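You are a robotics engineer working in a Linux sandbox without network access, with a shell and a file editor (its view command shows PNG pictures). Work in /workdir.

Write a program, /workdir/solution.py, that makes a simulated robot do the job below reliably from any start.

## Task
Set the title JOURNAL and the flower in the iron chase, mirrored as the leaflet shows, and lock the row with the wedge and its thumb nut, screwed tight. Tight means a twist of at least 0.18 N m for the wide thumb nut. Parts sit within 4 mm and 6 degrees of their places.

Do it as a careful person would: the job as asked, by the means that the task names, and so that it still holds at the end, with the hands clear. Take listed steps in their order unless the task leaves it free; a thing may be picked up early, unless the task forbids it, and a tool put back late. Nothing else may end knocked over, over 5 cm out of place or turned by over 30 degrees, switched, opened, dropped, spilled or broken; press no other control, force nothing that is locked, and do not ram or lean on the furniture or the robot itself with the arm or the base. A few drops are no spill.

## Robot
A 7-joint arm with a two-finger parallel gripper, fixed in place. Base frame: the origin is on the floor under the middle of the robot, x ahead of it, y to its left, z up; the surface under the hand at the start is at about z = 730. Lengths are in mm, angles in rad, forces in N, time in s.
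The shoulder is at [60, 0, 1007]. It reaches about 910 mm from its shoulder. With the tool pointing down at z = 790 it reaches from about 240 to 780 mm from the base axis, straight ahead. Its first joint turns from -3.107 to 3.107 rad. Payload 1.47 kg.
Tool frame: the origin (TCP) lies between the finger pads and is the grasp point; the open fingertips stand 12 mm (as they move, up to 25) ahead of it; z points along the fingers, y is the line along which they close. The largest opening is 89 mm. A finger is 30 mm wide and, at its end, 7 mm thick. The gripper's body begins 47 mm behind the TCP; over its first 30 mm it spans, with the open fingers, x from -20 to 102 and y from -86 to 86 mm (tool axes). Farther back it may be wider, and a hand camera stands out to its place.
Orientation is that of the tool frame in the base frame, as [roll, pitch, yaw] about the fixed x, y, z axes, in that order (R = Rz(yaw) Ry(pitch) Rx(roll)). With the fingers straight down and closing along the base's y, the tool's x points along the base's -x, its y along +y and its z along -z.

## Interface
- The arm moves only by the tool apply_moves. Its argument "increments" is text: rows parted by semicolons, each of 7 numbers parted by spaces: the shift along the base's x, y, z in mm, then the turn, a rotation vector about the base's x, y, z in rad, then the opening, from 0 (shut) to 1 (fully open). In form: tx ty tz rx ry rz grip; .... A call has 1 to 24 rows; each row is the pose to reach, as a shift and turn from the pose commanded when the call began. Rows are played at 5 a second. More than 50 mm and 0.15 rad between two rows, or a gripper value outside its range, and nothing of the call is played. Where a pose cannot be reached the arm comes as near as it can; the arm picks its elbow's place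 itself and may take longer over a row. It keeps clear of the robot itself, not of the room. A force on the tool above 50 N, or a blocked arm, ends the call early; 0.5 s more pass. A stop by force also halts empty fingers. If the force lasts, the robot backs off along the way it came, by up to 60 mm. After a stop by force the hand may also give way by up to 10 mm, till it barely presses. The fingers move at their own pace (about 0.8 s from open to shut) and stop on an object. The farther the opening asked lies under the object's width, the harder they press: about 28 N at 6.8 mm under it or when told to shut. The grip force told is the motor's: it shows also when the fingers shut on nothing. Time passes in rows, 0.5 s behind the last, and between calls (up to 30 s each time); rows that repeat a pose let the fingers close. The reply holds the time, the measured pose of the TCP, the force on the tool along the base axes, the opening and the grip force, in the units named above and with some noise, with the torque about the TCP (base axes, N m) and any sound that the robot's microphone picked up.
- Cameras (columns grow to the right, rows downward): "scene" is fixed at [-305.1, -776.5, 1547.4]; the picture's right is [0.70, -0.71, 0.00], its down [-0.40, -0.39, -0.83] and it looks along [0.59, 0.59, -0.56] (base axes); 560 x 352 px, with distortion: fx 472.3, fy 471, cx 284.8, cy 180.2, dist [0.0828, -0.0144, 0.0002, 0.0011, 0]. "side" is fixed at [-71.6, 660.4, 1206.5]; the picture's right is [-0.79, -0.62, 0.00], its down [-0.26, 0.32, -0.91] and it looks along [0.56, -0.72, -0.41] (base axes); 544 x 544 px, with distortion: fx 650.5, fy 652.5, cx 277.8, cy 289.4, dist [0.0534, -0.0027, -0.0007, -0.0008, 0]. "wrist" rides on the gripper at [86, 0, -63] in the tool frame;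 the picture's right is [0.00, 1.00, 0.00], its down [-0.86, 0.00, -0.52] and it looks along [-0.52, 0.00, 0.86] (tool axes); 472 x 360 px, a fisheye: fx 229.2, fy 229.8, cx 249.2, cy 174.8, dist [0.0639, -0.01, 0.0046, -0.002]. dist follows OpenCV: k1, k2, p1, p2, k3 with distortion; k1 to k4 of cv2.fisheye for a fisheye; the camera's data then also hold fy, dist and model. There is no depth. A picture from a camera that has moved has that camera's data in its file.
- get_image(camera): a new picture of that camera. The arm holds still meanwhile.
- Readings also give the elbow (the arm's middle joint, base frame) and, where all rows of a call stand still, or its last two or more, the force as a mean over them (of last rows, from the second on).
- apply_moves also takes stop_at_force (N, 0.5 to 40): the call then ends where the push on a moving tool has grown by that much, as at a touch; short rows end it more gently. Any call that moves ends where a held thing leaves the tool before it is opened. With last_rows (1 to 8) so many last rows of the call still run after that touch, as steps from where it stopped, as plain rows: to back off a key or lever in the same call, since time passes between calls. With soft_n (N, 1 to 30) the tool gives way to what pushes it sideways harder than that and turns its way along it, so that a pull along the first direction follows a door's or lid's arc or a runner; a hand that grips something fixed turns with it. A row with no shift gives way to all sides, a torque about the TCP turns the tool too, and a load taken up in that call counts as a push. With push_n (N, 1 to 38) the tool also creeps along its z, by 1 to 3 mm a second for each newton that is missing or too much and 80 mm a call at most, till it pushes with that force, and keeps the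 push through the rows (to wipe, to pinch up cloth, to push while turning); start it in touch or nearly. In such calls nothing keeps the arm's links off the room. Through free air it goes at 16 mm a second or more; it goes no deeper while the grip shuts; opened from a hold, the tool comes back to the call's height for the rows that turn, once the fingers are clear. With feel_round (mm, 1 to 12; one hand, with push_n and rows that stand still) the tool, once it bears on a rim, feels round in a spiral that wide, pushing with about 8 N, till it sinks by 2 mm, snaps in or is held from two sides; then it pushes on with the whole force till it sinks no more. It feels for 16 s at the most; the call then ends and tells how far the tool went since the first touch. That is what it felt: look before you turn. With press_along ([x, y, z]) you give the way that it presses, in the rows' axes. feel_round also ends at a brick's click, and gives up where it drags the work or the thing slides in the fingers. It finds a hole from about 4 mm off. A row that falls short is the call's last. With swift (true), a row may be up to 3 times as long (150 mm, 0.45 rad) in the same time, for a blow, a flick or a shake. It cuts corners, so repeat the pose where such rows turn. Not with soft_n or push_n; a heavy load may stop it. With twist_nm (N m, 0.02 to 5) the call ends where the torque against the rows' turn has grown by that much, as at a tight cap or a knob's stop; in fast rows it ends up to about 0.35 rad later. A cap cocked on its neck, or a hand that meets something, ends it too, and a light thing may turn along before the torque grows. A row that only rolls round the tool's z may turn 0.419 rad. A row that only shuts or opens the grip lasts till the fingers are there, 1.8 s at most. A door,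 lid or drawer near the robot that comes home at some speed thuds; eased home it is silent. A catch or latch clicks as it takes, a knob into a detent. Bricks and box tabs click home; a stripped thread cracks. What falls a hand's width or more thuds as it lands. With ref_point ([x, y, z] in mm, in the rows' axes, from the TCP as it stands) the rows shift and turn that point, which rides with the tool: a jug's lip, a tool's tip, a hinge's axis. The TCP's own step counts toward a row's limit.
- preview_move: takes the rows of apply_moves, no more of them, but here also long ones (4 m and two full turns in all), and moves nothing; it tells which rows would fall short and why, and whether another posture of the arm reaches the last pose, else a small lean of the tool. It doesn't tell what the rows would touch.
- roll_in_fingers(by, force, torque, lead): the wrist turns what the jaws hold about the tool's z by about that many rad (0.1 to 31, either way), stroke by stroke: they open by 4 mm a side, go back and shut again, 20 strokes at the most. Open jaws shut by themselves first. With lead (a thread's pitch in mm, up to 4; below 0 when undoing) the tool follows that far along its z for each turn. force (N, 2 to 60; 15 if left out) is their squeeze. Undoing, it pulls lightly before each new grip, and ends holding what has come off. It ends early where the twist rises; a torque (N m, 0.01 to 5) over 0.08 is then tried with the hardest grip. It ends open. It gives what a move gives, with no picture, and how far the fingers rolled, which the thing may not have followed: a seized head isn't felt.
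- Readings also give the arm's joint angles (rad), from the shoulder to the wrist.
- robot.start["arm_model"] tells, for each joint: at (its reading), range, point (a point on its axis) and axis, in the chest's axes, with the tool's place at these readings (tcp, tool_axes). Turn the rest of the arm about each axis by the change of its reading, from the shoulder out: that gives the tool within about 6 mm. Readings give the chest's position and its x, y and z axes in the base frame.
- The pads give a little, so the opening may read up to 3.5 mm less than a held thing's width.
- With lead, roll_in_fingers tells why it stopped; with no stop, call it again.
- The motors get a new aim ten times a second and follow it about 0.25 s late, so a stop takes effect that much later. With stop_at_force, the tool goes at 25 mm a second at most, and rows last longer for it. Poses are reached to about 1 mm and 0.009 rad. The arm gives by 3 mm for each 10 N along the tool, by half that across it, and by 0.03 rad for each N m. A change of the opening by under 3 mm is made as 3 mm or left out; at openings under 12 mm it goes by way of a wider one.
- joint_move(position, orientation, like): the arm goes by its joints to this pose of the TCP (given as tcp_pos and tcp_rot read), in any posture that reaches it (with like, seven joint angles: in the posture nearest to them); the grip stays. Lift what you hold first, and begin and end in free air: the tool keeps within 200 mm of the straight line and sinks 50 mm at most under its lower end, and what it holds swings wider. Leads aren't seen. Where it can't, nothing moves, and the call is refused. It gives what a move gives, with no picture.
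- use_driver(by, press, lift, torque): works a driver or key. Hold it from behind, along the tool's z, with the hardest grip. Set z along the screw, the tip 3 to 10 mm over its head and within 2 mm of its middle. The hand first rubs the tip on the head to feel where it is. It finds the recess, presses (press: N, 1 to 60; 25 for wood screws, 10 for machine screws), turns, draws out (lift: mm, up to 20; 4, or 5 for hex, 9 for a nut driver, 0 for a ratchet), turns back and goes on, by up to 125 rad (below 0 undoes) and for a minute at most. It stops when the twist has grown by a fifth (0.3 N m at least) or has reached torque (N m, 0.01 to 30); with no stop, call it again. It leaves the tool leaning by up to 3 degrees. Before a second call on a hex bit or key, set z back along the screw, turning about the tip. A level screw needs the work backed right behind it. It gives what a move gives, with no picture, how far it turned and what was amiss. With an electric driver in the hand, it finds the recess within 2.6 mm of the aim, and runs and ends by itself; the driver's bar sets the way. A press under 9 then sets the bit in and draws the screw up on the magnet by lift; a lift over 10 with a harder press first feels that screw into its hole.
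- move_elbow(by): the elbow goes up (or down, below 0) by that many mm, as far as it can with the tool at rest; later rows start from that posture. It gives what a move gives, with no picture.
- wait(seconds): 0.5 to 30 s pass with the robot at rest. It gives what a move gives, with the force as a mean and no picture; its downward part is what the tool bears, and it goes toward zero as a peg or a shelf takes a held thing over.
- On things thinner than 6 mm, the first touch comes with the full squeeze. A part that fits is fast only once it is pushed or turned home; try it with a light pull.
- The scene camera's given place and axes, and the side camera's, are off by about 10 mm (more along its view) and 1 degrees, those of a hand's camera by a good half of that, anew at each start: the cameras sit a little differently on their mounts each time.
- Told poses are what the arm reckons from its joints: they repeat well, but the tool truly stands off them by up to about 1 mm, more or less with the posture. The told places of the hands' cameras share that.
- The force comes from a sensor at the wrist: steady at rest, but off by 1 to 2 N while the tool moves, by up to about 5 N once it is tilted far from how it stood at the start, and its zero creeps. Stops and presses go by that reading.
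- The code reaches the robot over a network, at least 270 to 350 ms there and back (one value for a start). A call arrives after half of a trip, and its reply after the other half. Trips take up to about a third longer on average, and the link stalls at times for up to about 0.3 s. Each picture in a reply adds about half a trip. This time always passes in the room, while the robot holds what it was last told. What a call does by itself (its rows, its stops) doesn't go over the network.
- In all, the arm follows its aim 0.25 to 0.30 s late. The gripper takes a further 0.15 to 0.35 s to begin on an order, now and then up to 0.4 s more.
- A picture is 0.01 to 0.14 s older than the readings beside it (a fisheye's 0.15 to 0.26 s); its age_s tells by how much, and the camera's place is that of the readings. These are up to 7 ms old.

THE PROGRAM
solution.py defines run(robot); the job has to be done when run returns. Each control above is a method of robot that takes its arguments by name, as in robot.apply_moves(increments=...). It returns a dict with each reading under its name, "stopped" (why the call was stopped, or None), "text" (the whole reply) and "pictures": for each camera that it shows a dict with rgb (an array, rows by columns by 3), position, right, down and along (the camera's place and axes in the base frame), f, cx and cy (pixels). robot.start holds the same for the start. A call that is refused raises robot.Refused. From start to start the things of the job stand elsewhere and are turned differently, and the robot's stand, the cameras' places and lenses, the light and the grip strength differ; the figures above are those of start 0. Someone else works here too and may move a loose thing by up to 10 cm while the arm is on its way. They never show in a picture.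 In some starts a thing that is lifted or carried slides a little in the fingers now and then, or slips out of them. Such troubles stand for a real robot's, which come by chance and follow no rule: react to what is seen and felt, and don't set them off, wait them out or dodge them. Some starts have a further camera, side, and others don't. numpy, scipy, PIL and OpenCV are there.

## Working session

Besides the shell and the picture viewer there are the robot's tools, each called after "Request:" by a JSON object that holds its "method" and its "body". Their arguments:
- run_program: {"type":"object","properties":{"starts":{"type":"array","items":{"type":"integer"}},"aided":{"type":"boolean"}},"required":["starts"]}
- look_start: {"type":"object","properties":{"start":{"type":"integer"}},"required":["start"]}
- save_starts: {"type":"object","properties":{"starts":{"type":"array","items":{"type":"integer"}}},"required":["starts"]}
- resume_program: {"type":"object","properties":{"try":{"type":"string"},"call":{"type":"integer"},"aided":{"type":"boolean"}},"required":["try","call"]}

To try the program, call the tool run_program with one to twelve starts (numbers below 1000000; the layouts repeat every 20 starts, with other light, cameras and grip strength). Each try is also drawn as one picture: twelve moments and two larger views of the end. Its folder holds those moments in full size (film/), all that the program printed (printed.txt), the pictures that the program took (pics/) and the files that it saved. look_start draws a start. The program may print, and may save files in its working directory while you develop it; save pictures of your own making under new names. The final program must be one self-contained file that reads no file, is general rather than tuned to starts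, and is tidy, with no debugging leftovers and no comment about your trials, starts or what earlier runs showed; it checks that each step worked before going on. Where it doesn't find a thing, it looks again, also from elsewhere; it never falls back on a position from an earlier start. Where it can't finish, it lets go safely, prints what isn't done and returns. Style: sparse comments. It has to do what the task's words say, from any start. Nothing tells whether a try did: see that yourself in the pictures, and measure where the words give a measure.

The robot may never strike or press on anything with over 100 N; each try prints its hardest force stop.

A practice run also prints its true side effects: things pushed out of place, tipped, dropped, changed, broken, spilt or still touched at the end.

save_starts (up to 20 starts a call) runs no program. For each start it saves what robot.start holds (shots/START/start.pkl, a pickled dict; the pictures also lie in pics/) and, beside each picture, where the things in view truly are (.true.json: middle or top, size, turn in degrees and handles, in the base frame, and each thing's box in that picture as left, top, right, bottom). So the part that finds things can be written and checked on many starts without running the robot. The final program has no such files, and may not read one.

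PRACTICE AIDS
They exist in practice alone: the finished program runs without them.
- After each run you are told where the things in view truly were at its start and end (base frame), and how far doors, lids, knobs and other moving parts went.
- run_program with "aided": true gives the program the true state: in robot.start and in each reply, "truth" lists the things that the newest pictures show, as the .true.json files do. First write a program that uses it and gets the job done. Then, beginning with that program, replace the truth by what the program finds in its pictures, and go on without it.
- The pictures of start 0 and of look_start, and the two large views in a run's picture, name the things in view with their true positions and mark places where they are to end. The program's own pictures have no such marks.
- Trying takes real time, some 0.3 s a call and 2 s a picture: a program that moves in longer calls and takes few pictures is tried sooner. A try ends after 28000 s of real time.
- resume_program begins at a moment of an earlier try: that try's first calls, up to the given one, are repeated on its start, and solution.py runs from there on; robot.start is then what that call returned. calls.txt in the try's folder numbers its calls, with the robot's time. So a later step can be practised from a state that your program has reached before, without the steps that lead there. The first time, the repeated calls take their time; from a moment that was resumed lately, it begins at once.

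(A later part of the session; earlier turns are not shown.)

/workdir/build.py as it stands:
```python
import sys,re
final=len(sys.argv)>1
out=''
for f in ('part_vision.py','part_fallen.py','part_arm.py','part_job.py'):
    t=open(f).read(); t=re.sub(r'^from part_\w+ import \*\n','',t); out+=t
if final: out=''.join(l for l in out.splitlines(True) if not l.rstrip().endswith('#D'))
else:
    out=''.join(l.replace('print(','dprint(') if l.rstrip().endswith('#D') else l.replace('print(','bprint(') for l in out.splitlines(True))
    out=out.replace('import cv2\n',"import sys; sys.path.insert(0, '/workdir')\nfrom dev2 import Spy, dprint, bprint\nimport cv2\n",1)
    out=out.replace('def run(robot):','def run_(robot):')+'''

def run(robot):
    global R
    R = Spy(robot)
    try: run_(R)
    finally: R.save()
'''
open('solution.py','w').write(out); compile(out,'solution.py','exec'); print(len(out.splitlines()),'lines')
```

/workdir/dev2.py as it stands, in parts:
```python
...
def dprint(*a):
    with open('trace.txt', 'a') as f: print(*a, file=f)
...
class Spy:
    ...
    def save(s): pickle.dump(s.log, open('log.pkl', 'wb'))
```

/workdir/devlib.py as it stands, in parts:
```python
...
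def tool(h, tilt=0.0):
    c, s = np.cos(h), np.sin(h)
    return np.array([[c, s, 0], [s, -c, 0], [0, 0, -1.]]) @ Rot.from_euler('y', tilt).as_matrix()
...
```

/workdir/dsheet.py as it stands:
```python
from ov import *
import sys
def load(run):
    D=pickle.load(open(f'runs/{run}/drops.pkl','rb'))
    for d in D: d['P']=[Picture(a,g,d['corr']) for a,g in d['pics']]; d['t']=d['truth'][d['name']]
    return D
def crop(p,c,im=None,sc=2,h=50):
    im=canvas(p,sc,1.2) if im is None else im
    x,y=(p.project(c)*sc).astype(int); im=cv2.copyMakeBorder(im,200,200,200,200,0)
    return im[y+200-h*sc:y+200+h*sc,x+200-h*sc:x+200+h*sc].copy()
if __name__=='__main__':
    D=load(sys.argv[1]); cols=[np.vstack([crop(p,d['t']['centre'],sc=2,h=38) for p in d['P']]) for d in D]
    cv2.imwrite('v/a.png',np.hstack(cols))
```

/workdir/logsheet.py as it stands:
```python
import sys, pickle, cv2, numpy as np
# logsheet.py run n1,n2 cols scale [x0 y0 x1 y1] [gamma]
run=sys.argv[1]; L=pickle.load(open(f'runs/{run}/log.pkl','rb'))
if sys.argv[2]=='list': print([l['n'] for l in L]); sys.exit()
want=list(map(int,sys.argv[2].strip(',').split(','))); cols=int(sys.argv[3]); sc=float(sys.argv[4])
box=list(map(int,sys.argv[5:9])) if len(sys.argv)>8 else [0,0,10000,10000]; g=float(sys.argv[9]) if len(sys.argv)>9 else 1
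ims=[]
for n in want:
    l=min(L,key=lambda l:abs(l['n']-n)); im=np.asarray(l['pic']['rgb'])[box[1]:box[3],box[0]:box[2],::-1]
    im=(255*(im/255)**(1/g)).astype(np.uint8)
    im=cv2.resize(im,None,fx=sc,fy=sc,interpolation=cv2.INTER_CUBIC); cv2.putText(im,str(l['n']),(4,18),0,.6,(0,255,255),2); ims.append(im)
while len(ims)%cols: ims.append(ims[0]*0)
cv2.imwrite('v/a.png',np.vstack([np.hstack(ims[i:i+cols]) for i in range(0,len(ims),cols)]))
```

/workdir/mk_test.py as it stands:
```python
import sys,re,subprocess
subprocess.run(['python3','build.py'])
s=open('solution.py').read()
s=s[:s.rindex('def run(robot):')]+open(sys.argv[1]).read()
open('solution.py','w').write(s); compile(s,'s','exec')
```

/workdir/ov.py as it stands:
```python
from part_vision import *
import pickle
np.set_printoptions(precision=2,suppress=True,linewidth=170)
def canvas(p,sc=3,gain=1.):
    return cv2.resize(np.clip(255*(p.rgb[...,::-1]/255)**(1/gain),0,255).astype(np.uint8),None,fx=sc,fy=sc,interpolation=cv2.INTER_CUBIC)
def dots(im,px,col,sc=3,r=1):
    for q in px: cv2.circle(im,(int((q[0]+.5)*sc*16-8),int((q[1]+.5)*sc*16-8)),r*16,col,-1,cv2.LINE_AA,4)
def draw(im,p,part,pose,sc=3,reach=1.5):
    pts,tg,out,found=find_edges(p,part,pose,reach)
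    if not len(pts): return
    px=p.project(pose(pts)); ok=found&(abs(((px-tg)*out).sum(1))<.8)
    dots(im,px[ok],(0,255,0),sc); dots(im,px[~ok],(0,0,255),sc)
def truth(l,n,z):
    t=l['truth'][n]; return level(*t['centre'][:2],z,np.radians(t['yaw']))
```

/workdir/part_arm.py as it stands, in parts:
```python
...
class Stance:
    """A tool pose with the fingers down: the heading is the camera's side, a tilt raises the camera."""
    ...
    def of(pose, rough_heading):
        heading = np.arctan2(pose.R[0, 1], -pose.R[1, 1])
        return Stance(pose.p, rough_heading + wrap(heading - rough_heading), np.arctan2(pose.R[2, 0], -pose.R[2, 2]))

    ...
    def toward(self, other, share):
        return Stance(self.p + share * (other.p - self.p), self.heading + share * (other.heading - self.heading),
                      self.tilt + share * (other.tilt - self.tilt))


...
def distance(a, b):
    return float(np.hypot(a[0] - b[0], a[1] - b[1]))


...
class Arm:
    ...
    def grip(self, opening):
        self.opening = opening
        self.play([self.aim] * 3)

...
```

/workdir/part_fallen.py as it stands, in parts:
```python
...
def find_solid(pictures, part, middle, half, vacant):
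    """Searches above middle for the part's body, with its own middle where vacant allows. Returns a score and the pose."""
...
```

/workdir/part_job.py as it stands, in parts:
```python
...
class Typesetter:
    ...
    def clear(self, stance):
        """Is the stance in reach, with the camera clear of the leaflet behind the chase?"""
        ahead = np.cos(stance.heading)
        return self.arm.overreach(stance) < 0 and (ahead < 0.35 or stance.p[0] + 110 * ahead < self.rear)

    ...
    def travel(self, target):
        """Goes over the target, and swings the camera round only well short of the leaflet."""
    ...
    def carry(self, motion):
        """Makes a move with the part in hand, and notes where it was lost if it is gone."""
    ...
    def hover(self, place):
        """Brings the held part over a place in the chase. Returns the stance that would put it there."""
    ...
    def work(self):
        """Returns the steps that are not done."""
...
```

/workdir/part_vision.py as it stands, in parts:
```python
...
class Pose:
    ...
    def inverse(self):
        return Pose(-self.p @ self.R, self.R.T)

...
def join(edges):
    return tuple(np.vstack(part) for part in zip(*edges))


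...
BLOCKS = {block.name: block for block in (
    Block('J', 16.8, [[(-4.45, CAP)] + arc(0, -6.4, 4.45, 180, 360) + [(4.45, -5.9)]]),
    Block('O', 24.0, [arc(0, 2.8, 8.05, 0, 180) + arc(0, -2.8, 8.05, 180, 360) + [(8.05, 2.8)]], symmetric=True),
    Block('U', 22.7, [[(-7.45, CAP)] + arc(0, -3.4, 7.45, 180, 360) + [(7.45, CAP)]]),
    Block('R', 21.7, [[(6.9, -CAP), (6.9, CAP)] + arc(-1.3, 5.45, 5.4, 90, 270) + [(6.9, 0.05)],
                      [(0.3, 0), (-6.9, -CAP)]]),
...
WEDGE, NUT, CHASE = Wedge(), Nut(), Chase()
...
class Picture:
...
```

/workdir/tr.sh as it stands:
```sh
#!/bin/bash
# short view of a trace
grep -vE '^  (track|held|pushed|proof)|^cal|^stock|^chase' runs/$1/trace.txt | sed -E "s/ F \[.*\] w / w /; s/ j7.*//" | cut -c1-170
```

View /workdir/runs/026_start9/film.png

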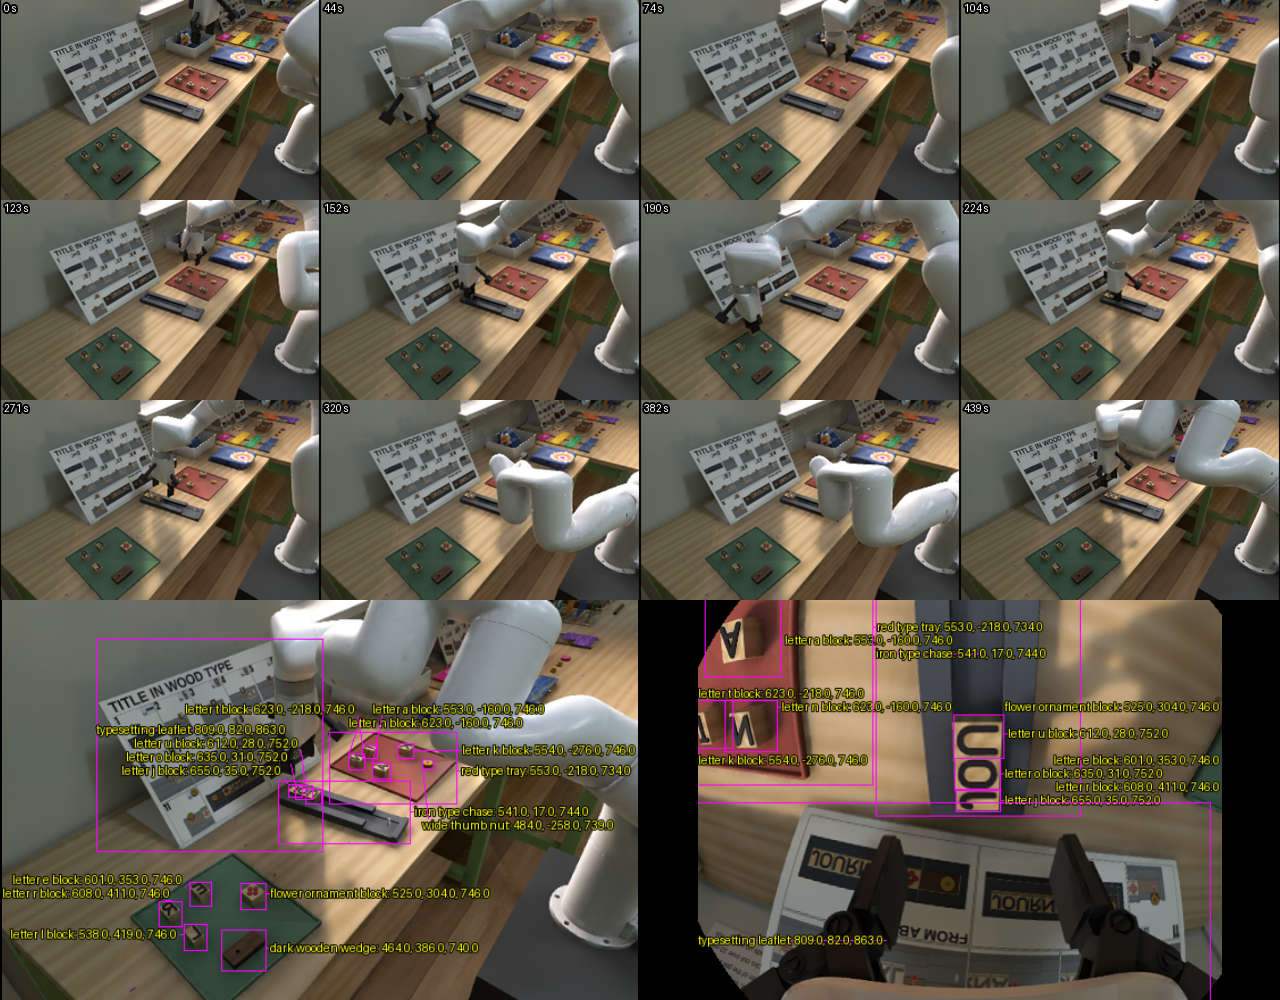

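```bash
cd /workdir && cat > elb.py <<'E'
import pickle,sys,re,glob,numpy as np
from scipy.spatial.transform import Rotation as Ro
st=pickle.load(open('shots/0/start.pkl','rb')); M=st['arm_model']
def fk(q):
    R=np.eye(3); t=np.zeros(3); out=[]
    for a,at,p,ax in zip(q,M['at'],M['point'],M['axis']):
        out.append(R@p+t); r=Ro.from_rotvec(np.array(ax)*(a-at)).as_matrix(); t=t+R@(np.array(p)-r@p); R=R@r
    return np.array(out)+st['chest position']
for r in sys.argv[1:]:
    rows=[]
    for l in open(r+'/all.txt'):
        m=re.findall(r'\[([-\d., e]+)\]',l); q=[x for x in m if x.count(',')==6]
        if q: q=list(map(float,q[-1].split(','))); P=fk(q); rows.append((int(l.split()[0]),P[3,2],P[4,2],P[5,2],q[2],q[4]))
    a=np.array(rows); k=a[:,1].argmin()
    print(r[5:],'elbow min %.0f at %d'%(a[k,1],a[k,0]),'end %.0f'%a[-1,1],'j5pt %.0f j6pt %.0f'%(a[:,2].min(),a[:,3].min()),'j3 %.1f..%.1f'%(a[:,4].min(),a[:,4].max()))
E
python3 elb.py runs/022_* runs/023_* runs/024_* runs/025_* runs/026_*; python3 -c "
import pickle;s=pickle.load(open('/workdir/shots/0/start.pkl','rb'));print(s['elbow'],s['arm_model']['range'])"
```

```text
022_start12 elbow min 1058 at 46 end 1303 j5pt 986 j6pt 986 j3 -2.2..0.8
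023_start1 elbow min 1076 at 111 end 1297 j5pt 1009 j6pt 1009 j3 -1.1..0.6
023_start13 elbow min 1067 at 50 end 1217 j5pt 1003 j6pt 1003 j3 -2.2..2.2
023_start16 elbow min 1106 at 105 end 1304 j5pt 1008 j6pt 1008 j3 -1.1..0.5
023_start17 elbow min 1201 at 1 end 1299 j5pt 1009 j6pt 1009 j3 -0.2..1.2
023_start18 elbow min 1121 at 227 end 1300 j5pt 1009 j6pt 1009 j3 -1.2..2.1
023_start19 elbow min 1208 at 110 end 1299 j5pt 1008 j6pt 1008 j3 -0.4..2.4
023_start2 elbow min 1152 at 117 end 1292 j5pt 1007 j6pt 1007 j3 -0.2..2.4
023_start5 elbow min 1165 at 42 end 1299 j5pt 1008 j6pt 1008 j3 -0.5..1.2
023_start7 elbow min 1061 at 46 end 1299 j5pt 1005 j6pt 1005 j3 -0.8..0.7
023_start8 elbow min 1188 at 232 end 1240 j5pt 1008 j6pt 1008 j3 -2.6..1.8
023_start9 elbow min 1167 at 45 end 1296 j5pt 1015 j6pt 1015 j3 -0.4..1.1
024_start2 elbow min 991 at 199 end 1302 j5pt 971 j6pt 971 j3 -1.4..2.6
025_start18 elbow min 1126 at 204 end 1126 j5pt 1006 j6pt 1006 j3 0.4..2.3
026_start9 elbow min 1007 at 23 end 1139 j5pt 894 j6pt 894 j3 -1.4..0.5
[103.9, 50.9, 1297.0] [[-3.05433, 3.05433], [-2.02458, 2.05949], [-3.05433, 3.05433], [-0.05236, 3.15905], [-3.05433, 3.05433], [-1.65806, 3.10669], [-3.05433, 3.05433]]
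```

```bash
cd /workdir && cat > stress.py <<'E'
def run(robot):
    global R
    R = Spy(robot); job = Typesetter(R); arm = job.arm
    rng = np.random.default_rng(int(abs(np.asarray(R.start['pictures']['wrist']['rgb']).sum()))); dropped = set(); hover = job.hover
    def dropping(place):
        part = job.holding
        if part.name in dropped: return hover(place)
        dropped.add(part.name)
        end = Stance.of(job.chase @ place @ job.held.inverse(), arm.aim.heading)
        way = distance(end.p, arm.aim.p); d = min(way, rng.choice([rng.uniform(0, 20), rng.uniform(15, 60), rng.uniform(40, way)], p=[.35, .45, .2]))
        st = end.toward(Stance(arm.aim.p, end.heading + rng.normal(0, .02) * way / 10), d / way)
        if not job.clear(st): st = Stance(st.p, end.heading)
        job.carry(lambda: job.travel(st))
        arm.grip(arm.width + 15); job.carry(lambda: arm.grip(0))
    job.hover = dropping
    import builtins; globals()['bprint'] = lambda *a: dprint(*a) if 'slipped' in str(a) else (builtins.print(*a), dprint(*a))
    try: print(job.work())
    finally: R.save()
E
python3 mk_test.py stress.py
```

```text
1447 lines
```

Request:
{"method": "run_program", "body": {"starts": [25,27], "aided": true}}

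```text
start 25: the program ran to its end; ended at 326 s after 134 calls; force stops 0; side effects: none; picture: runs/027_start25/film.png
truly, at the start (base frame, mm): iron type chase middle [470.0, -52.0, 744.0], turned -95.0 degrees; letter j block middle [535.0, -426.0, 746.0], turned -95.0 degrees; letter o block middle [499.0, 184.0, 746.0], turned -93.0 degrees; letter u block middle [412.0, -293.0, 746.0], turned -96.0 degrees; letter r block middle [498.0, 300.0, 746.0], turned -91.0 degrees; letter n block middle [551.0, -311.0, 746.0], turned -94.0 degrees; letter a block middle [481.0, -302.0, 746.0], turned -95.0 degrees; letter l block middle [428.0, 299.0, 746.0], turned -93.0 degrees; flower ornament block middle [429.0, 183.0, 746.0], turned -87.0 degrees; dark wooden wedge middle [358.0, 257.0, 740.0], turned -89.0 degrees; wide thumb nut middle [399.0, -390.0, 739.0], turned -98.0 degrees; letter e block middle [499.0, 242.0, 746.0], turned -91.0 degrees; typesetting leaflet middle [702.0, 35.0, 863.0], turned -93.0 degrees; green type tray middle [429.0, 241.0, 734.0], turned -89.0 degrees
truly, at the end (base frame, mm): iron type chase middle [470.0, -52.0, 744.0], turned -95.0 degrees; letter j block middle [429.0, 238.0, 746.0], turned -90.0 degrees; letter o block middle [499.0, 184.0, 746.0], turned -93.0 degrees; letter u block middle [412.0, -293.0, 746.0], turned -96.0 degrees; letter r block middle [498.0, 300.0, 746.0], turned -91.0 degrees; letter n block middle [551.0, -311.0, 746.0], turned -94.0 degrees; letter a block middle [481.0, -302.0, 746.0], turned -95.0 degrees; letter l block middle [428.0, 299.0, 746.0], turned -93.0 degrees; flower ornament block middle [429.0, 183.0, 746.0], turned -87.0 degrees; dark wooden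 wedge middle [358.0, 257.0, 740.0], turned -89.0 degrees; wide thumb nut middle [399.0, -390.0, 739.0], turned -98.0 degrees; letter e block middle [499.0, 242.0, 746.0], turned -91.0 degrees; green type tray middle [429.0, 241.0, 734.0], turned -89.0 degrees; typesetting leaflet middle [702.0, 35.0, 863.0], turned -93.0 degrees
J: the fingers missed the J
J: stopped in row 3: the held thing left the tool; the commanded pose is now the measured one
J: the arm fell short
J: the arm fell short
leaving: the arm fell short
['J', 'O', 'U', 'R', 'N', 'A', 'L', 'flower', 'wedge', 'nut', 'last look']

start 27: the program ran to its end; ended at 1500 s after 603 calls; force stops 0; side effects: none; picture: runs/027_start27/film.png
truly, at the start (base frame, mm): iron type chase middle [589.0, -68.0, 744.0], turned -51.0 degrees; letter j block middle [668.0, -422.0, 746.0], turned -88.0 degrees; letter o block middle [645.0, 182.0, 746.0], turned -88.0 degrees; letter u block middle [530.0, -303.0, 746.0], turned -89.0 degrees; letter r block middle [632.0, 298.0, 746.0], turned -86.0 degrees; letter n block middle [670.0, -306.0, 746.0], turned -87.0 degrees; letter a block middle [600.0, -304.0, 746.0], turned -88.0 degrees; letter l block middle [563.0, 290.0, 746.0], turned -88.0 degrees; flower ornament block middle [575.0, 175.0, 746.0], turned -82.0 degrees; dark wooden wedge middle [498.0, 242.0, 740.0], turned -84.0 degrees; wide thumb nut middle [528.0, -401.0, 739.0], turned -91.0 degrees; green type tray middle [569.0, 232.0, 734.0], turned -84.0 degrees; letter e block middle [639.0, 240.0, 746.0], turned -86.0 degrees
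truly, at the end (base frame, mm): iron type chase middle [589.0, -68.0, 744.0], turned -51.0 degrees; letter j block middle [661.0, -158.0, 752.0], turned -51.0 degrees; letter o block middle [648.0, -142.0, 752.0], turned -51.0 degrees; letter u block middle [579.0, -153.0, 741.0], turned -15.0 degrees; letter r block middle [632.0, 298.0, 746.0], turned -86.0 degrees; letter n block middle [670.0, -306.0, 746.0], turned -87.0 degrees; letter a block middle [600.0, -304.0, 746.0], turned -88.0 degrees; letter l block middle [563.0, 290.0, 746.0], turned -88.0 degrees; flower ornament block middle [575.0, 175.0, 746.0], turned -82.0 degrees; dark wooden wedge middle [498.0, 242.0, 740.0], turned -84.0 degrees; wide thumb nut middle [528.0, -401.0, 739.0], turned -91.0 degrees; red type tray middle [599.0, -362.0, 734.0], turned -91.0 degrees; letter k block middle [598.0, -420.0, 746.0], turned -88.0 degrees; letter t block middle [669.0, -364.0, 746.0], turned -87.0 degrees
U: the U is not to be found
U: the U is not to be found
U: the U is not to be found
U: the U is not to be found
['U', 'R', 'N', 'A', 'L', 'flower', 'wedge', 'nut', 'last look']
```

```bash
cd /workdir && ./tr.sh 027_start25; ./tr.sh 027_start27 | head -48; tail -12 runs/027_start25/all.txt | sed -E 's/ F \[.*\] w / w /' | cut -c1-200
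```

```text
== STEP survey n 0
== STEP J n 38
  seen J [ 536.01 -425.29    3.69] [-0.03 -0.07  0.31] [-0.   -0.23  0.31] -0.034
  grip J axis 1 suits True [0.  0.  3.5] heading -1.66 tilt 0.00 cost 0.00
45 gripped J t 109.6 p [535.2, -425.4, 773.5] [3.14, 0.0, -1.657] w 29.9 28.1
49 LOST J t 119.0 p [464.9, -170.2, 811.1] [-3.14, 0.004, -1.703] w 0.0 22.7
{'name': 'letter j block', 'centre': [462.0, -149.0, 754.0], 'size': [17.0, 30.0, 23.0], 'yaw': 179.0, 'tilt': 90, 'foot_top_z': [740.0, 769.0]}
J: the J slipped from the fingers
50 SETBACK t 119.0 p [464.9, -170.2, 811.1] [-3.14, 0.004, -1.703] w 0.0 22.7
  fallen J 0.72 [ 461.99 -149.33  754.56] lean 1.56 [[462.0, -149.0, 754.0], 90] n 62
  fallen J 0.81 [ 462.43 -148.34  754.79] lean 1.56 [[462.0, -149.0, 754.0], 90] n 72
  faces [(0.8, 0.0), (0.35, -0.0), (-0.06, -0.0), (-0.06, 0.0)]
  grip J axis 1 suits False [0. 0. 3.] heading 1.54 tilt -0.35 cost 5.46
78 gripped J t 190.5 p [472.0, -137.1, 791.9] [3.119, 0.344, 1.543] w 0.0 22.4
J: the fingers missed the J
78 SETBACK t 190.5 p [472.0, -137.1, 791.9] [3.119, 0.344, 1.543] w 0.0 22.4
79 NOTE t 191.8 p [462.6, -141.0, 801.1] [3.141, 0.347, 1.545] w 0.0 22.5
J: stopped in row 3: the held thing left the tool; the commanded pose is now the measured one
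79 SETBACK t 191.8 p [462.6, -141.0, 801.1] [3.141, 0.347, 1.545] w 0.0 22.5
  fallen J 0.74 [ 461.25 -151.92  754.14] lean 1.57 [[461.0, -152.0, 754.0], 90] n 93
  faces [(0.8, 0.0), (0.46, -0.0), (-0.14, -0.0), (-0.22, 0.0)]
  grip J axis 2 suits False [ 0.   0.  -1.5] heading -0.11 tilt 0.00 cost 5.62
98 gripped J t 233.8 p [460.7, -153.0, 778.4] [3.142, -0.002, -0.113] w 23.1 27.8
  aside J up 0 tilt -0.44 [429.04 233.86 766.23] heading -1.57 score 41
  fallen J 0.81 [428.98 242.23 743.16] lean 1.56 [[430.0, 241.0, 742.0], 90] n 116
  faces [(0.82, -0.0), (0.54, 0.0), (0.15, -0.0), (-0.29, 0.0)]
  grip J axis 1 suits False [ 0.   0.  -1.5] heading 0.01 tilt -0.35 cost 3.37
121 gripped J t 294.1 p [436.8, 241.3, 765.5] [3.141, 0.349, 0.004] w 29.9 28.1
  aside J up 1 tilt 1.23 [429.04 224.06 762.85] heading 1.57 score 67
J: the arm fell short
130 SETBACK t 320.6 p [427.6, 294.1, 838.7] [-3.103, -0.115, -1.33] w 60.1 0.0
J: the arm fell short
132 SETBACK t 323.4 p [426.9, 293.2, 942.4] [-3.082, -0.101, -1.332] w 88.9 0.1
leaving: the arm fell short
== STEP survey n 0
== STEP J n 37
  seen J [ 666.8  -421.55    4.18] [-0.07 -0.02 -0.18] [ 0.14 -0.25 -0.18] -0.014
  grip J axis 1 suits False [0.  0.  3.5] heading -1.54 tilt 0.21 cost 2.34
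47 gripped J t 112.0 p [667.1, -415.8, 773.1] [3.14, -0.213, -1.538] w 30.1 28.1
  aside J up 1 tilt 0.21 [ 563.2  -346.96  773.44] heading -1.57 score 61
  seen J [ 562.67 -352.73    4.29] [-0.07 -0.07 -0.29] [ 0.05 -0.22 -0.29] -0.005
  grip J axis 1 suits True [0.  0.  3.5] heading 1.57 tilt 0.00 cost 0.00
61 gripped J t 142.4 p [563.7, -352.9, 774.3] [-3.141, 0.0, 1.573] w 30.1 28.1
65 LOST J t 150.9 p [646.8, -164.8, 812.0] [3.138, 0.0, 2.258] w 0.0 22.5
{'name': 'letter j block', 'centre': [662.0, -154.0, 755.0], 'size': [17.0, 30.0, 23.0], 'yaw': -46.0, 'tilt': 90, 'foot_top_z': [740.0, 770.0]}
J: the J slipped from the fingers
66 SETBACK t 150.9 p [646.8, -164.8, 812.0] [3.138, 0.0, 2.258] w 0.0 22.5
  fallen J 0.71 [ 659.6  -154.63  755.31] lean 1.57 [[662.0, -154.0, 755.0], 90] n 77
  fallen J 0.76 [ 660.49 -154.4   755.24] lean 1.54 [[662.0, -154.0, 755.0], 90] n 87
  faces [(0.7, 0.0), (0.48, -0.0), (0.3, 0.0), (-0.08, -0.0)]
  grip J axis 0 suits False [-3.55 -3.52  7.5 ] heading 0.78 tilt -0.35 cost 5.44
92 gripped J t 212.6 p [663.8, -151.7, 786.3] [3.14, 0.353, 0.786] w 17.3 27.1
  aside J up 1 tilt 1.19 [568.07 204.42 763.9 ] heading 1.57 score 44
  seen J [567.6  231.03   4.07] [ 0.15  0.01 -0.07] [-0.14  0.05 -0.07] -0.013
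  grip J axis 1 suits True [0.  0.  3.5] heading 3.15 tilt 0.00 cost 0.03
110 gripped J t 257.9 p [568.5, 230.3, 773.4] [-3.14, 0.003, -3.138] w 30.1 27.7
  lower 0 left -0.4 [-0.6 -0.3  0.7]
  row J [-0.39  0.14  0.  ] 0.010
== STEP O n 125
  seen O [644.08 181.92   4.61] [-0.03 -0.13 -0.61] [-0.   -0.45 -0.61] -0.014
  grip O axis 1 suits True [0.  0.  3.5] heading 1.62 tilt 0.00 cost 0.00
132 gripped O t 303.2 p [644.6, 181.8, 773.9] [-3.141, -0.002, 1.623] w 30.1 28.3
136 LOST O t 311.1 p [644.6, 54.9, 812.4] [-3.14, 0.003, 2.07] w 0.0 14.7
{'name': 'letter o block', 'centre': [627.0, 82.0, 742.0], 'size': [24.0, 30.0, 23.0], 'yaw': 51.0, 'tilt': 90, 'foot_top_z': [730.0, 754.0]}
O: the O slipped from the fingers
137 SETBACK t 311.1 p [644.6, 54.9, 812.4] [-3.14, 0.003, 2.07] w 0.0 14.7
  fallen O 0.65 [626.22  81.16 742.23] lean 1.57 [[627.0, 82.0, 742.0], 90] n 148
  fallen O 0.73 [626.45  80.96 742.21] lean 1.57 [[627.0, 82.0, 742.0], 90] n 158
  faces [(0.81, -0.0), (0.81, -0.0), (0.52, -1.0), (0.52, -1.0)]
  grip O axis 1 suits False [ 0.  0. -3.] heading 2.26 tilt -0.35 cost 3.13
164 gripped O t 376.0 p [621.7, 87.6, 763.4] [3.142, 0.349, 2.253] w 30.1 27.8
  aside O up 1 tilt 1.22 [643.87 165.56 764.25] heading 1.57 score 70
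  seen O [643.41 177.89   4.39] [ 0.05 -0.11 -0.39] [-0.08 -0.29 -0.39] -0.002
  grip O axis 1 suits True [0.  0.  3.5] heading 1.58 tilt 0.00 cost 0.00
177 gripped O t 405.0 p [644.1, 177.7, 774.2] [3.136, -0.003, 1.585] w 30.1 28.1
  lower 0 left -0.2 [-0.2 -0.7  0.7]
  row O [-0.59 -0.18  0.  ] 0.008
== STEP U n 192
  seen U [ 529.4  -302.46    4.51] [-0.1  -0.11 -0.51] [ 0.07 -0.37 -0.51] 0.004
  grip U axis 1 suits True [0.  0.  3.5] heading 1.59 tilt 0.00 cost 0.00
199 gripped U t 447.9 p [529.8, -302.2, 774.6] [-3.141, -0.002, 1.588] w 30.1 27.9
203 LOST U t 456.0 p [600.6, -169.9, 812.7] [-3.142, -0.002, 2.189] w 0.0 20.7
123 apply_moves {} 300.3 [429.8, 223.8, 811.7] [-3.136, -0.866, 1.566] w 29.9 27.9 [-2.264, -0.236, 2.473, 2.468, 1.447, 0.99, -2.517] 
124 apply_moves {'stop_at_force': 3.5} 305.6 [429.2, 224.3, 770.2] [-3.136, -0.866, 1.567] w 29.9 27.7 [-2.276, -0.394, 2.491, 2.436, 1.573, 1.052, -2.635] 
125 apply_moves {'stop_at_force': 3.5} 309.1 [429.6, 224.5, 762.5] [-3.138, -0.869, 1.569] w 29.9 27.6 [-2.281, -0.428, 2.494, 2.428, 1.597, 1.072, -2.66] stopped in row 13: the force on the tool chan
126 apply_moves {} 311.0 [429.6, 224.5, 762.5] [-3.138, -0.869, 1.569] w 40.0 0.0 [-2.281, -0.428, 2.494, 2.428, 1.597, 1.072, -2.66] 
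127 apply_moves {} 312.5 [428.9, 224.5, 790.5] [-3.138, -0.871, 1.569] w 40.0 0.0 [-2.236, -0.326, 2.445, 2.456, 1.525, 1.037, -2.588] 
128 apply_moves {} 318.2 [428.3, 291.9, 837.6] [-3.129, -0.125, -1.209] w 60.1 0.0 [-2.327, -0.679, 3.032, 1.473, 3.081, -1.028, -1.173] 
129 apply_moves {} 319.3 [428.2, 292.0, 837.6] [-3.129, -0.125, -1.208] w 60.1 0.1 [-2.327, -0.679, 3.032, 1.473, 3.081, -1.026, -1.175] 
130 apply_moves {} 320.6 [427.6, 294.1, 838.7] [-3.103, -0.115, -1.33] w 60.1 0.0 [-2.325, -0.667, 3.033, 1.487, 3.081, -1.012, -1.051] 
131 apply_moves {} 321.7 [427.6, 294.0, 838.6] [-3.103, -0.115, -1.33] w 60.1 0.1 [-2.325, -0.668, 3.033, 1.487, 3.081, -1.012, -1.051] 
132 apply_moves {} 323.4 [426.9, 293.2, 942.4] [-3.082, -0.101, -1.332] w 88.9 0.1 [-2.325, -0.541, 3.025, 1.379, 3.081, -1.218, -1.075] 
133 apply_moves {} 324.5 [426.9, 293.2, 942.1] [-3.082, -0.103, -1.331] w 88.9 0.1 [-2.325, -0.543, 3.025, 1.379, 3.081, -1.218, -1.075] 
134 apply_moves {} 325.9 [425.8, 291.9, 998.9] [-3.062, -0.091, -1.335] w 88.9 0.0 [-2.328, -0.499, 3.023, 1.279, 3.081, -1.337, -1.087] 
```

```bash
cd /workdir && awk '$1>=73 && $1<=80' runs/027_start25/all.txt | sed -E 's/ T \[[^]]*\]//; s/\[([-0-9. ]+,){6}[^]]*\]//' | cut -c1-230; ./tr.sh 027_start27 | sed -n '49,66p'; python3 - <<'E'
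import subprocess,cv2,numpy as np
subprocess.run('python3 logsheet.py 027_start25 74,81 2 1.6 100 20 400 250 1.3'.split()); a=cv2.imread('v/a.png')
subprocess.run('python3 logsheet.py 027_start27 208,211,213,216 4 0.8 100 20 400 300 1.3'.split()); b=cv2.imread('v/a.png')
cv2.imwrite('v/a.png',np.vstack([a,b[:,:a.shape[1]]]))
E
```

```text
73 apply_moves {} 181.5 [466.3, -139.6, 811.8] [-3.141, 0.321, 1.3] F [0.0, 0.6, 0.1] w 42.1 0.0  
74 apply_moves {} 183.0 [462.4, -139.3, 811.5] [-3.14, 0.347, 1.546] F [0.4, 0.4, 0.1] w 42.1 0.1  
76 apply_moves {} 185.1 [461.7, -140.5, 802.7] [-3.14, 0.349, 1.545] F [-0.1, 0.8, -0.1] w 42.1 0.0  
77 apply_moves {'stop_at_force': 4} 188.4 [462.7, -141.0, 781.5] [-3.14, 0.349, 1.545] F [0.1, 0.5, -0.3] w 42.1 0.1  
78 apply_moves {} 190.5 [472.0, -137.1, 791.9] [3.119, 0.344, 1.543] F [3.8, 5.9, 21.1] w 0.0 22.4  
79 apply_moves {} 191.8 [462.6, -141.0, 801.1] [3.141, 0.347, 1.545] F [-0.3, 0.0, -0.1] w 0.0 22.5  stopped in row 3: the held thing left the tool; the commanded pose is now the measured one
80 apply_moves {} 193.1 [462.8, -140.9, 812.1] [3.141, 0.347, 1.545] F [-0.2, 0.6, 0.0] w 0.0 22.5  
{'name': 'letter u block', 'centre': [579.0, -153.0, 741.0], 'size': [23.0, 30.0, 23.0], 'yaw': -15.0, 'tilt': 90, 'foot_top_z': [730.0, 753.0]}
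U: the U slipped from the fingers
204 SETBACK t 456.0 p [600.6, -169.9, 812.7] [-3.142, -0.002, 2.189] w 0.0 20.7
  fallen U 0.46 [ 578.49 -156.32  742.68] lean 0.12 [[579.0, -153.0, 741.0], 90] n 215
  fallen U 0.40 [ 577.42 -156.76  743.01] lean 0.13 [[579.0, -153.0, 741.0], 90] n 251
  fallen U 0.41 [ 648.61 -144.83  763.64] lean 0.79 [[579.0, -153.0, 741.0], 90] n 261
  fallen U 0.38 [ 612.12 -113.28  781.43] lean 1.44 [[579.0, -153.0, 741.0], 90] n 271
  fallen U 0.36 [ 614.02 -265.79  779.72] lean 1.19 [[579.0, -153.0, 741.0], 90] n 281
  fallen U 0.36 [ 630.28 -113.72  762.34] lean 0.03 [[579.0, -153.0, 741.0], 90] n 291
  fallen U 0.38 [ 671.29 -303.74  761.07] lean 0.76 [[579.0, -153.0, 741.0], 90] n 301
U: the U is not to be found
301 SETBACK t 701.5 p [697.6, -238.6, 817.6] [3.136, -0.002, -1.573] w 89.0 0.1
  fallen U 0.44 [ 578.81 -156.34  743.28] lean 0.11 [[579.0, -153.0, 741.0], 90] n 315
  fallen U 0.37 [ 572.25 -155.1   742.37] lean 0.18 [[579.0, -153.0, 741.0], 90] n 351
  fallen U 0.40 [ 649.4  -145.23  763.74] lean 0.67 [[579.0, -153.0, 741.0], 90] n 361
  fallen U 0.39 [ 607.56 -108.29  783.39] lean 1.42 [[579.0, -153.0, 741.0], 90] n 371
  fallen U 0.43 [ 603.26 -304.64  761.24] lean 0.30 [[579.0, -153.0, 741.0], 90] n 381
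  fallen U 0.39 [ 636.73 -127.62  745.07] lean 0.50 [[579.0, -153.0, 741.0], 90] n 391
```

View /workdir/v/a.png

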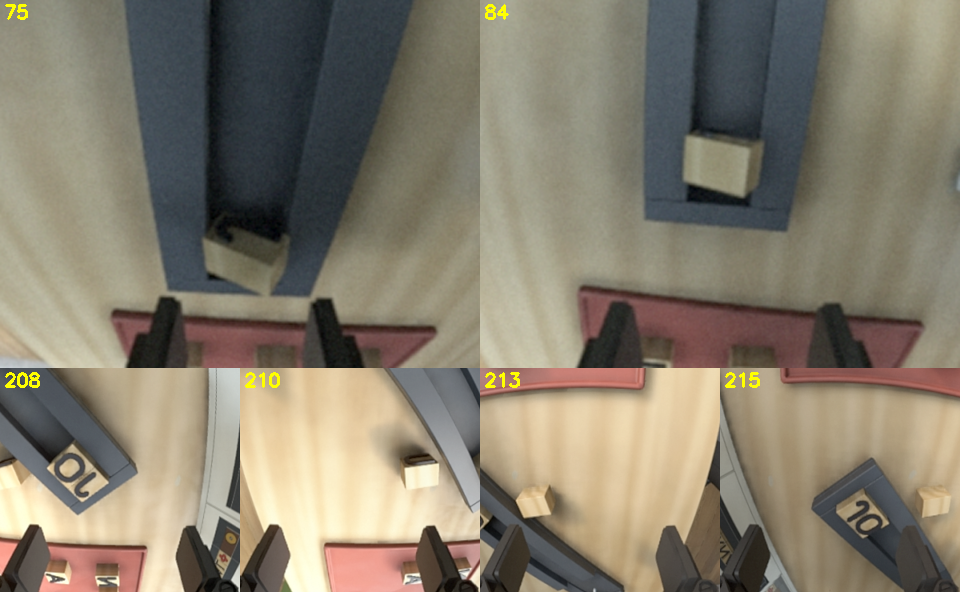

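```bash
cd /workdir && cat > t14.py <<'E'
from ov import *
from dsheet import load
import part_fallen as F, sys, re, time
from multiprocessing import Pool
PARTS={**BLOCKS,'wedge':WEDGE,'nut':NUT}
def from_run(run,most=99):
    L=pickle.load(open(f'runs/{run}/log.pkl','rb')); P=list(pickle.load(open(f'runs/{run}/points.pkl','rb')).values())[-1]; out=[]
    for l in open(f'runs/{run}/trace.txt'):
        if l.startswith('  fallen'):
            n=int(l.split()[-1]); ls=[x for x in L if x['n']<=n][-4:]; pics=[Picture(x['pic'],x['gap'],P['correction']) for x in ls]
            at=np.array([pics[1].tool.p[0]+80,(pics[1].tool.p[1]+pics[2].tool.p[1])/2,0]); name=l.split()[1]
            out.append(dict(name=name,P=pics,at=at,table=P['table'],truth=ls[-1]['truth'],t=ls[-1]['truth'][name],n=n))
    return out[:most]
D=load('024_start2')+load('025_start18')[:7]+from_run('027_start27',10)
def field(mode):
    def f(p):
        img=p.channels['colour'] if mode[0]=='log' else np.sqrt(cv2.GaussianBlur(p.rgb,(0,0),.6)+5)
        dy,dx=np.gradient(cv2.GaussianBlur(img,(0,0),0.5),axis=(0,1)); s=dx+1j*dy; e=(abs(s)**2).mean(2)
        c=mode[1]**2*np.median(e[p.usable>0]) if mode[1]>1 else mode[1]**2
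        return (s**2).mean(2)/(e+c)*p.usable
    return f
def one(a):
    k,mode=a; d=D[k]; F.edge_field=field(mode)
    others=np.array([t['centre'] for n,t in d['truth'].items() if n in PARTS and n!=d['name']])
    vac=lambda P:(np.linalg.norm(P[:,None]-others,axis=2)>17).all(1)
    s,pose=F.find_solid(d['P'],PARTS[d['name']],np.array([*d['at'][:2],d['table']]),55,vac)
    e=np.linalg.norm(pose.p-d['t']['centre']); return '%.2f/%s'%(s,'%.1f'%e if e<10 else 'X')
if __name__=='__main__':
    print(' '.join(d['name'][:3].ljust(8) for d in D))
    for mode in (('log',.022),('log',3),('sqrt',3),('sqrt',2)):
        with Pool(2) as pool: print(mode,' '.join(pool.map(one,[(k,mode) for k in range(len(D))])),flush=True)
E
time python3 t14.py
```

```text
R        N        A        L        flo      E        K        wed      nut      T        U        R        N        A        L        flo      E        J        J        O        O        U        U        U        U        U        U       
('log', 0.022) 0.86/1.9 0.73/0.9 0.64/2.1 0.71/2.2 0.76/1.8 0.66/1.3 0.66/0.6 0.73/1.4 0.62/1.1 0.69/3.0 0.80/1.5 0.79/0.9 0.71/1.4 0.80/1.1 0.73/1.4 0.78/0.9 0.25/X 0.71/2.4 0.76/1.7 0.65/1.0 0.73/1.2 0.66/1.1 0.73/1.6 0.39/X 0.62/1.3 0.41/X 0.42/X
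('log', 3) 0.81/1.9 0.62/1.0 0.53/2.1 0.62/2.1 0.69/1.8 0.58/1.2 0.57/0.6 0.57/1.1 0.55/1.0 0.59/2.8 0.79/1.1 0.76/1.0 0.68/1.2 0.76/1.0 0.72/1.2 0.73/0.8 0.24/X 0.70/2.5 0.74/1.7 0.61/1.1 0.70/1.1 0.63/1.2 0.69/2.0 0.39/X 0.60/0.9 0.37/X 0.40/X
('sqrt', 3) 0.80/2.4 0.63/1.0 0.51/2.1 0.62/2.1 0.69/2.0 0.59/1.5 0.55/0.5 0.54/0.8 0.52/1.2 0.60/2.7 0.76/1.3 0.76/0.8 0.67/1.3 0.75/1.1 0.70/1.2 0.71/0.8 0.24/X 0.70/2.5 0.72/1.6 0.61/0.9 0.70/1.7 0.63/1.0 0.69/1.9 0.40/X 0.60/1.1 0.36/X 0.41/X
('sqrt', 2) 0.83/1.9 0.69/0.8 0.58/1.8 0.67/2.3 0.73/1.9 0.63/1.7 0.62/1.1 0.62/0.7 0.57/1.0 0.66/2.7 0.80/1.2 0.80/0.8 0.72/1.5 0.80/1.2 0.74/1.2 0.77/0.8 0.27/X 0.72/2.5 0.75/2.0 0.67/1.0 0.76/1.6 0.68/1.3 0.72/1.2 0.40/X 0.63/1.7 0.40/X 0.40/X
real	5m28.032s
user	8m21.544s
sys	1m4.104s
```

```bash
cd /workdir && wc -l part_*.py && cat part_arm.py
```

```text
   154 part_arm.py
   101 part_fallen.py
   678 part_job.py
   577 part_job_v1.py
   508 part_vision.py
   500 part_vision_v1.py
  2518 total
from part_fallen import *


# ---------------------------------------------------------------- the arm

FULL_OPENING = 89.0
ARM_LENGTH, WRIST_OFFSET, HAND_LENGTH, NEAREST = 636.0, 76.0, 247.0, 255.0


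class Setback(Exception):
    """A step has not worked."""


class Stance:
    """A tool pose with the fingers down: the heading is the camera's side, a tilt raises the camera."""

    def __init__(self, p, heading, tilt=0.0):
        self.p, self.heading, self.tilt = np.array(p, float), heading, tilt
        self.pose = Pose(p, turn([0, 0, heading]) @ np.diag([1.0, -1, -1]) @ turn([0, tilt, 0]))

    @staticmethod
    def of(pose, rough_heading):
        heading = np.arctan2(pose.R[0, 1], -pose.R[1, 1])
        return Stance(pose.p, rough_heading + wrap(heading - rough_heading), np.arctan2(pose.R[2, 0], -pose.R[2, 2]))

    def shifted(self, by):
        return Stance(self.p + by, self.heading, self.tilt)

    def raised(self, by):
        return self.shifted([0, 0, by])

    def at_height(self, z):
        return self.raised(z - self.p[2])

    def turned(self, angle, about):
        return Stance(about + turn([0, 0, angle]) @ (self.p - about), self.heading + angle, self.tilt)

    def toward(self, other, share):
        return Stance(self.p + share * (other.p - self.p), self.heading + share * (other.heading - self.heading),
                      self.tilt + share * (other.tilt - self.tilt))


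def azimuth(p):
    return np.arctan2(p[1], p[0])


def distance(a, b):
    return float(np.hypot(a[0] - b[0], a[1] - b[1]))


def in_steps(start, targets, step):
    path = []
    for target in targets:
        swing = np.hypot(target.heading - start.heading, target.tilt - start.tilt)
        count = int(np.ceil(max(np.linalg.norm(target.p - start.p) / step, swing / 0.13) - 1e-3))
        path += [start.toward(target, (k + 1) / count) for k in range(count)]
        start = target
    return path


class Arm:
    def __init__(self, robot):
        self.robot, self.correction = robot, np.zeros(6)
        self.shoulder = np.add(robot.start['chest position'], robot.start['arm_model']['point'][0])
        self.read(robot.start)
        self.aim, self.trust, self.opening = self.stance, 1, self.width

    def read(self, reply):
        self.stopped, self.width = reply.get('stopped'), reply['gripper_width']
        self.force, self.torque = np.array(reply['wrist_force']), np.array(reply['wrist_torque'])
        self.joints = np.array(reply['joint angles'])
        pose = Pose(reply['tcp_pos'], Rotation.from_euler('xyz', reply['tcp_rot']).as_matrix())
        self.stance = Stance.of(pose, azimuth(pose.p) - self.joints[6])

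    def call(self, control, **arguments):
        try:
            return getattr(self.robot, control)(**arguments)
        except self.robot.Refused as refusal:
            raise Setback(f'the robot refused: {refusal}')

    def overreach(self, stance):
        axis = stance.pose.R[:, 2]
        wrist = stance.p - HAND_LENGTH * axis - self.shoulder
        return np.hypot(np.linalg.norm(np.cross(wrist, axis)) - WRIST_OFFSET, wrist @ axis) - ARM_LENGTH

    def within_reach(self, stance):
        while self.overreach(stance) > 0:
            stance = stance.shifted(-3 * direction(azimuth(stance.p - self.shoulder)))
        return stance.shifted(max(0, NEAREST - np.hypot(*stance.p[:2])) * direction(azimuth(stance.p)))

    def play(self, stances, **options):
        """Plays rows, and keeps track of the commanded pose, which the readings show only roughly."""
        rows = []
        for stance in stances:
            spin = Rotation.from_matrix(stance.pose.R @ self.aim.pose.R.T).as_rotvec()
            numbers = [*(stance.p - self.aim.p), *spin, np.clip(self.opening / FULL_OPENING, 0, 1)]
            rows.append(' '.join(f'{number:.4f}' for number in numbers))
        self.read(self.call('apply_moves', increments=';'.join(rows), **options))
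        last = stances[-1]
        seen = Stance.of(self.stance.pose, self.stance.heading if self.stopped else last.heading)
        off = np.linalg.norm(seen.p - last.p) + 60 * np.hypot(seen.heading - last.heading, seen.tilt - last.tilt)
        if self.stopped or off > 4:
            self.aim, self.trust = seen, 1
            return False
        self.trust = min(self.trust + 1, 8)
        self.aim = last.toward(seen, 1 / self.trust if np.linalg.norm(self.force) < 3 else 0)
        return True

    def glide(self, *targets, step=40.0, **options):
        """Goes in straight lines. Returns False where the robot stopped short."""
        path = [self.within_reach(stance) for stance in in_steps(self.aim, targets, step) + [targets[-1]]]
        path = in_steps(self.aim, path, 48) + path[-1:]
        return all(self.play(path[k:k + 24], **options) for k in range(0, len(path), 24))

    def move(self, *targets, step=40.0):
        arrived = self.glide(*targets, step=step)
        if not arrived and not self.stopped and np.linalg.norm(self.aim.p - targets[-1].p) < 12:
            arrived = self.glide(targets[-1])
        if not arrived:
            raise Setback(self.stopped or 'the arm fell short')

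    def feel(self, target, step=0.8, force=3.5):
        """Creeps to the target. Returns False at a touch."""
        return self.glide(target, step=step, stop_at_force=force)

    def grip(self, opening):
        self.opening = opening
        self.play([self.aim] * 3)

    def roll(self, angle, torque):
        """Screws down. Returns True where the twist rose to the torque."""
        self.read(self.call('roll_in_fingers', by=angle, force=60, torque=torque, lead=1.0))
        self.aim, self.trust, self.opening = self.stance, 1, self.width
        return 'torque asked' in (self.stopped or '')

    def unwind(self, stance):
        """Goes by the joints, into the posture with the elbow up."""
        bearing = azimuth(stance.p)
        self.read(self.call(
            'joint_move', position=stance.p.tolist(), orientation=Rotation.from_matrix(stance.pose.R).as_euler('xyz').tolist(),
            like=[bearing, 0, 0, 1.9, 0, 1.2, wrap(bearing - stance.heading)]))
        self.aim, self.trust = self.stance, 1

    def look(self):
        picture = Picture(self.call('get_image', camera='wrist')['pictures']['wrist'], self.width, self.correction)
        self.bias = picture.tool.p - self.stance.p
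        return picture

    def as_seen(self):
        """The tool's pose in the camera's reckoning, which differs a little from the readings."""
        return self.stance.pose.shifted(self.bias)

    def stance_for(self, pose):
        return Stance.of(pose.shifted(-self.bias), self.aim.heading)
```

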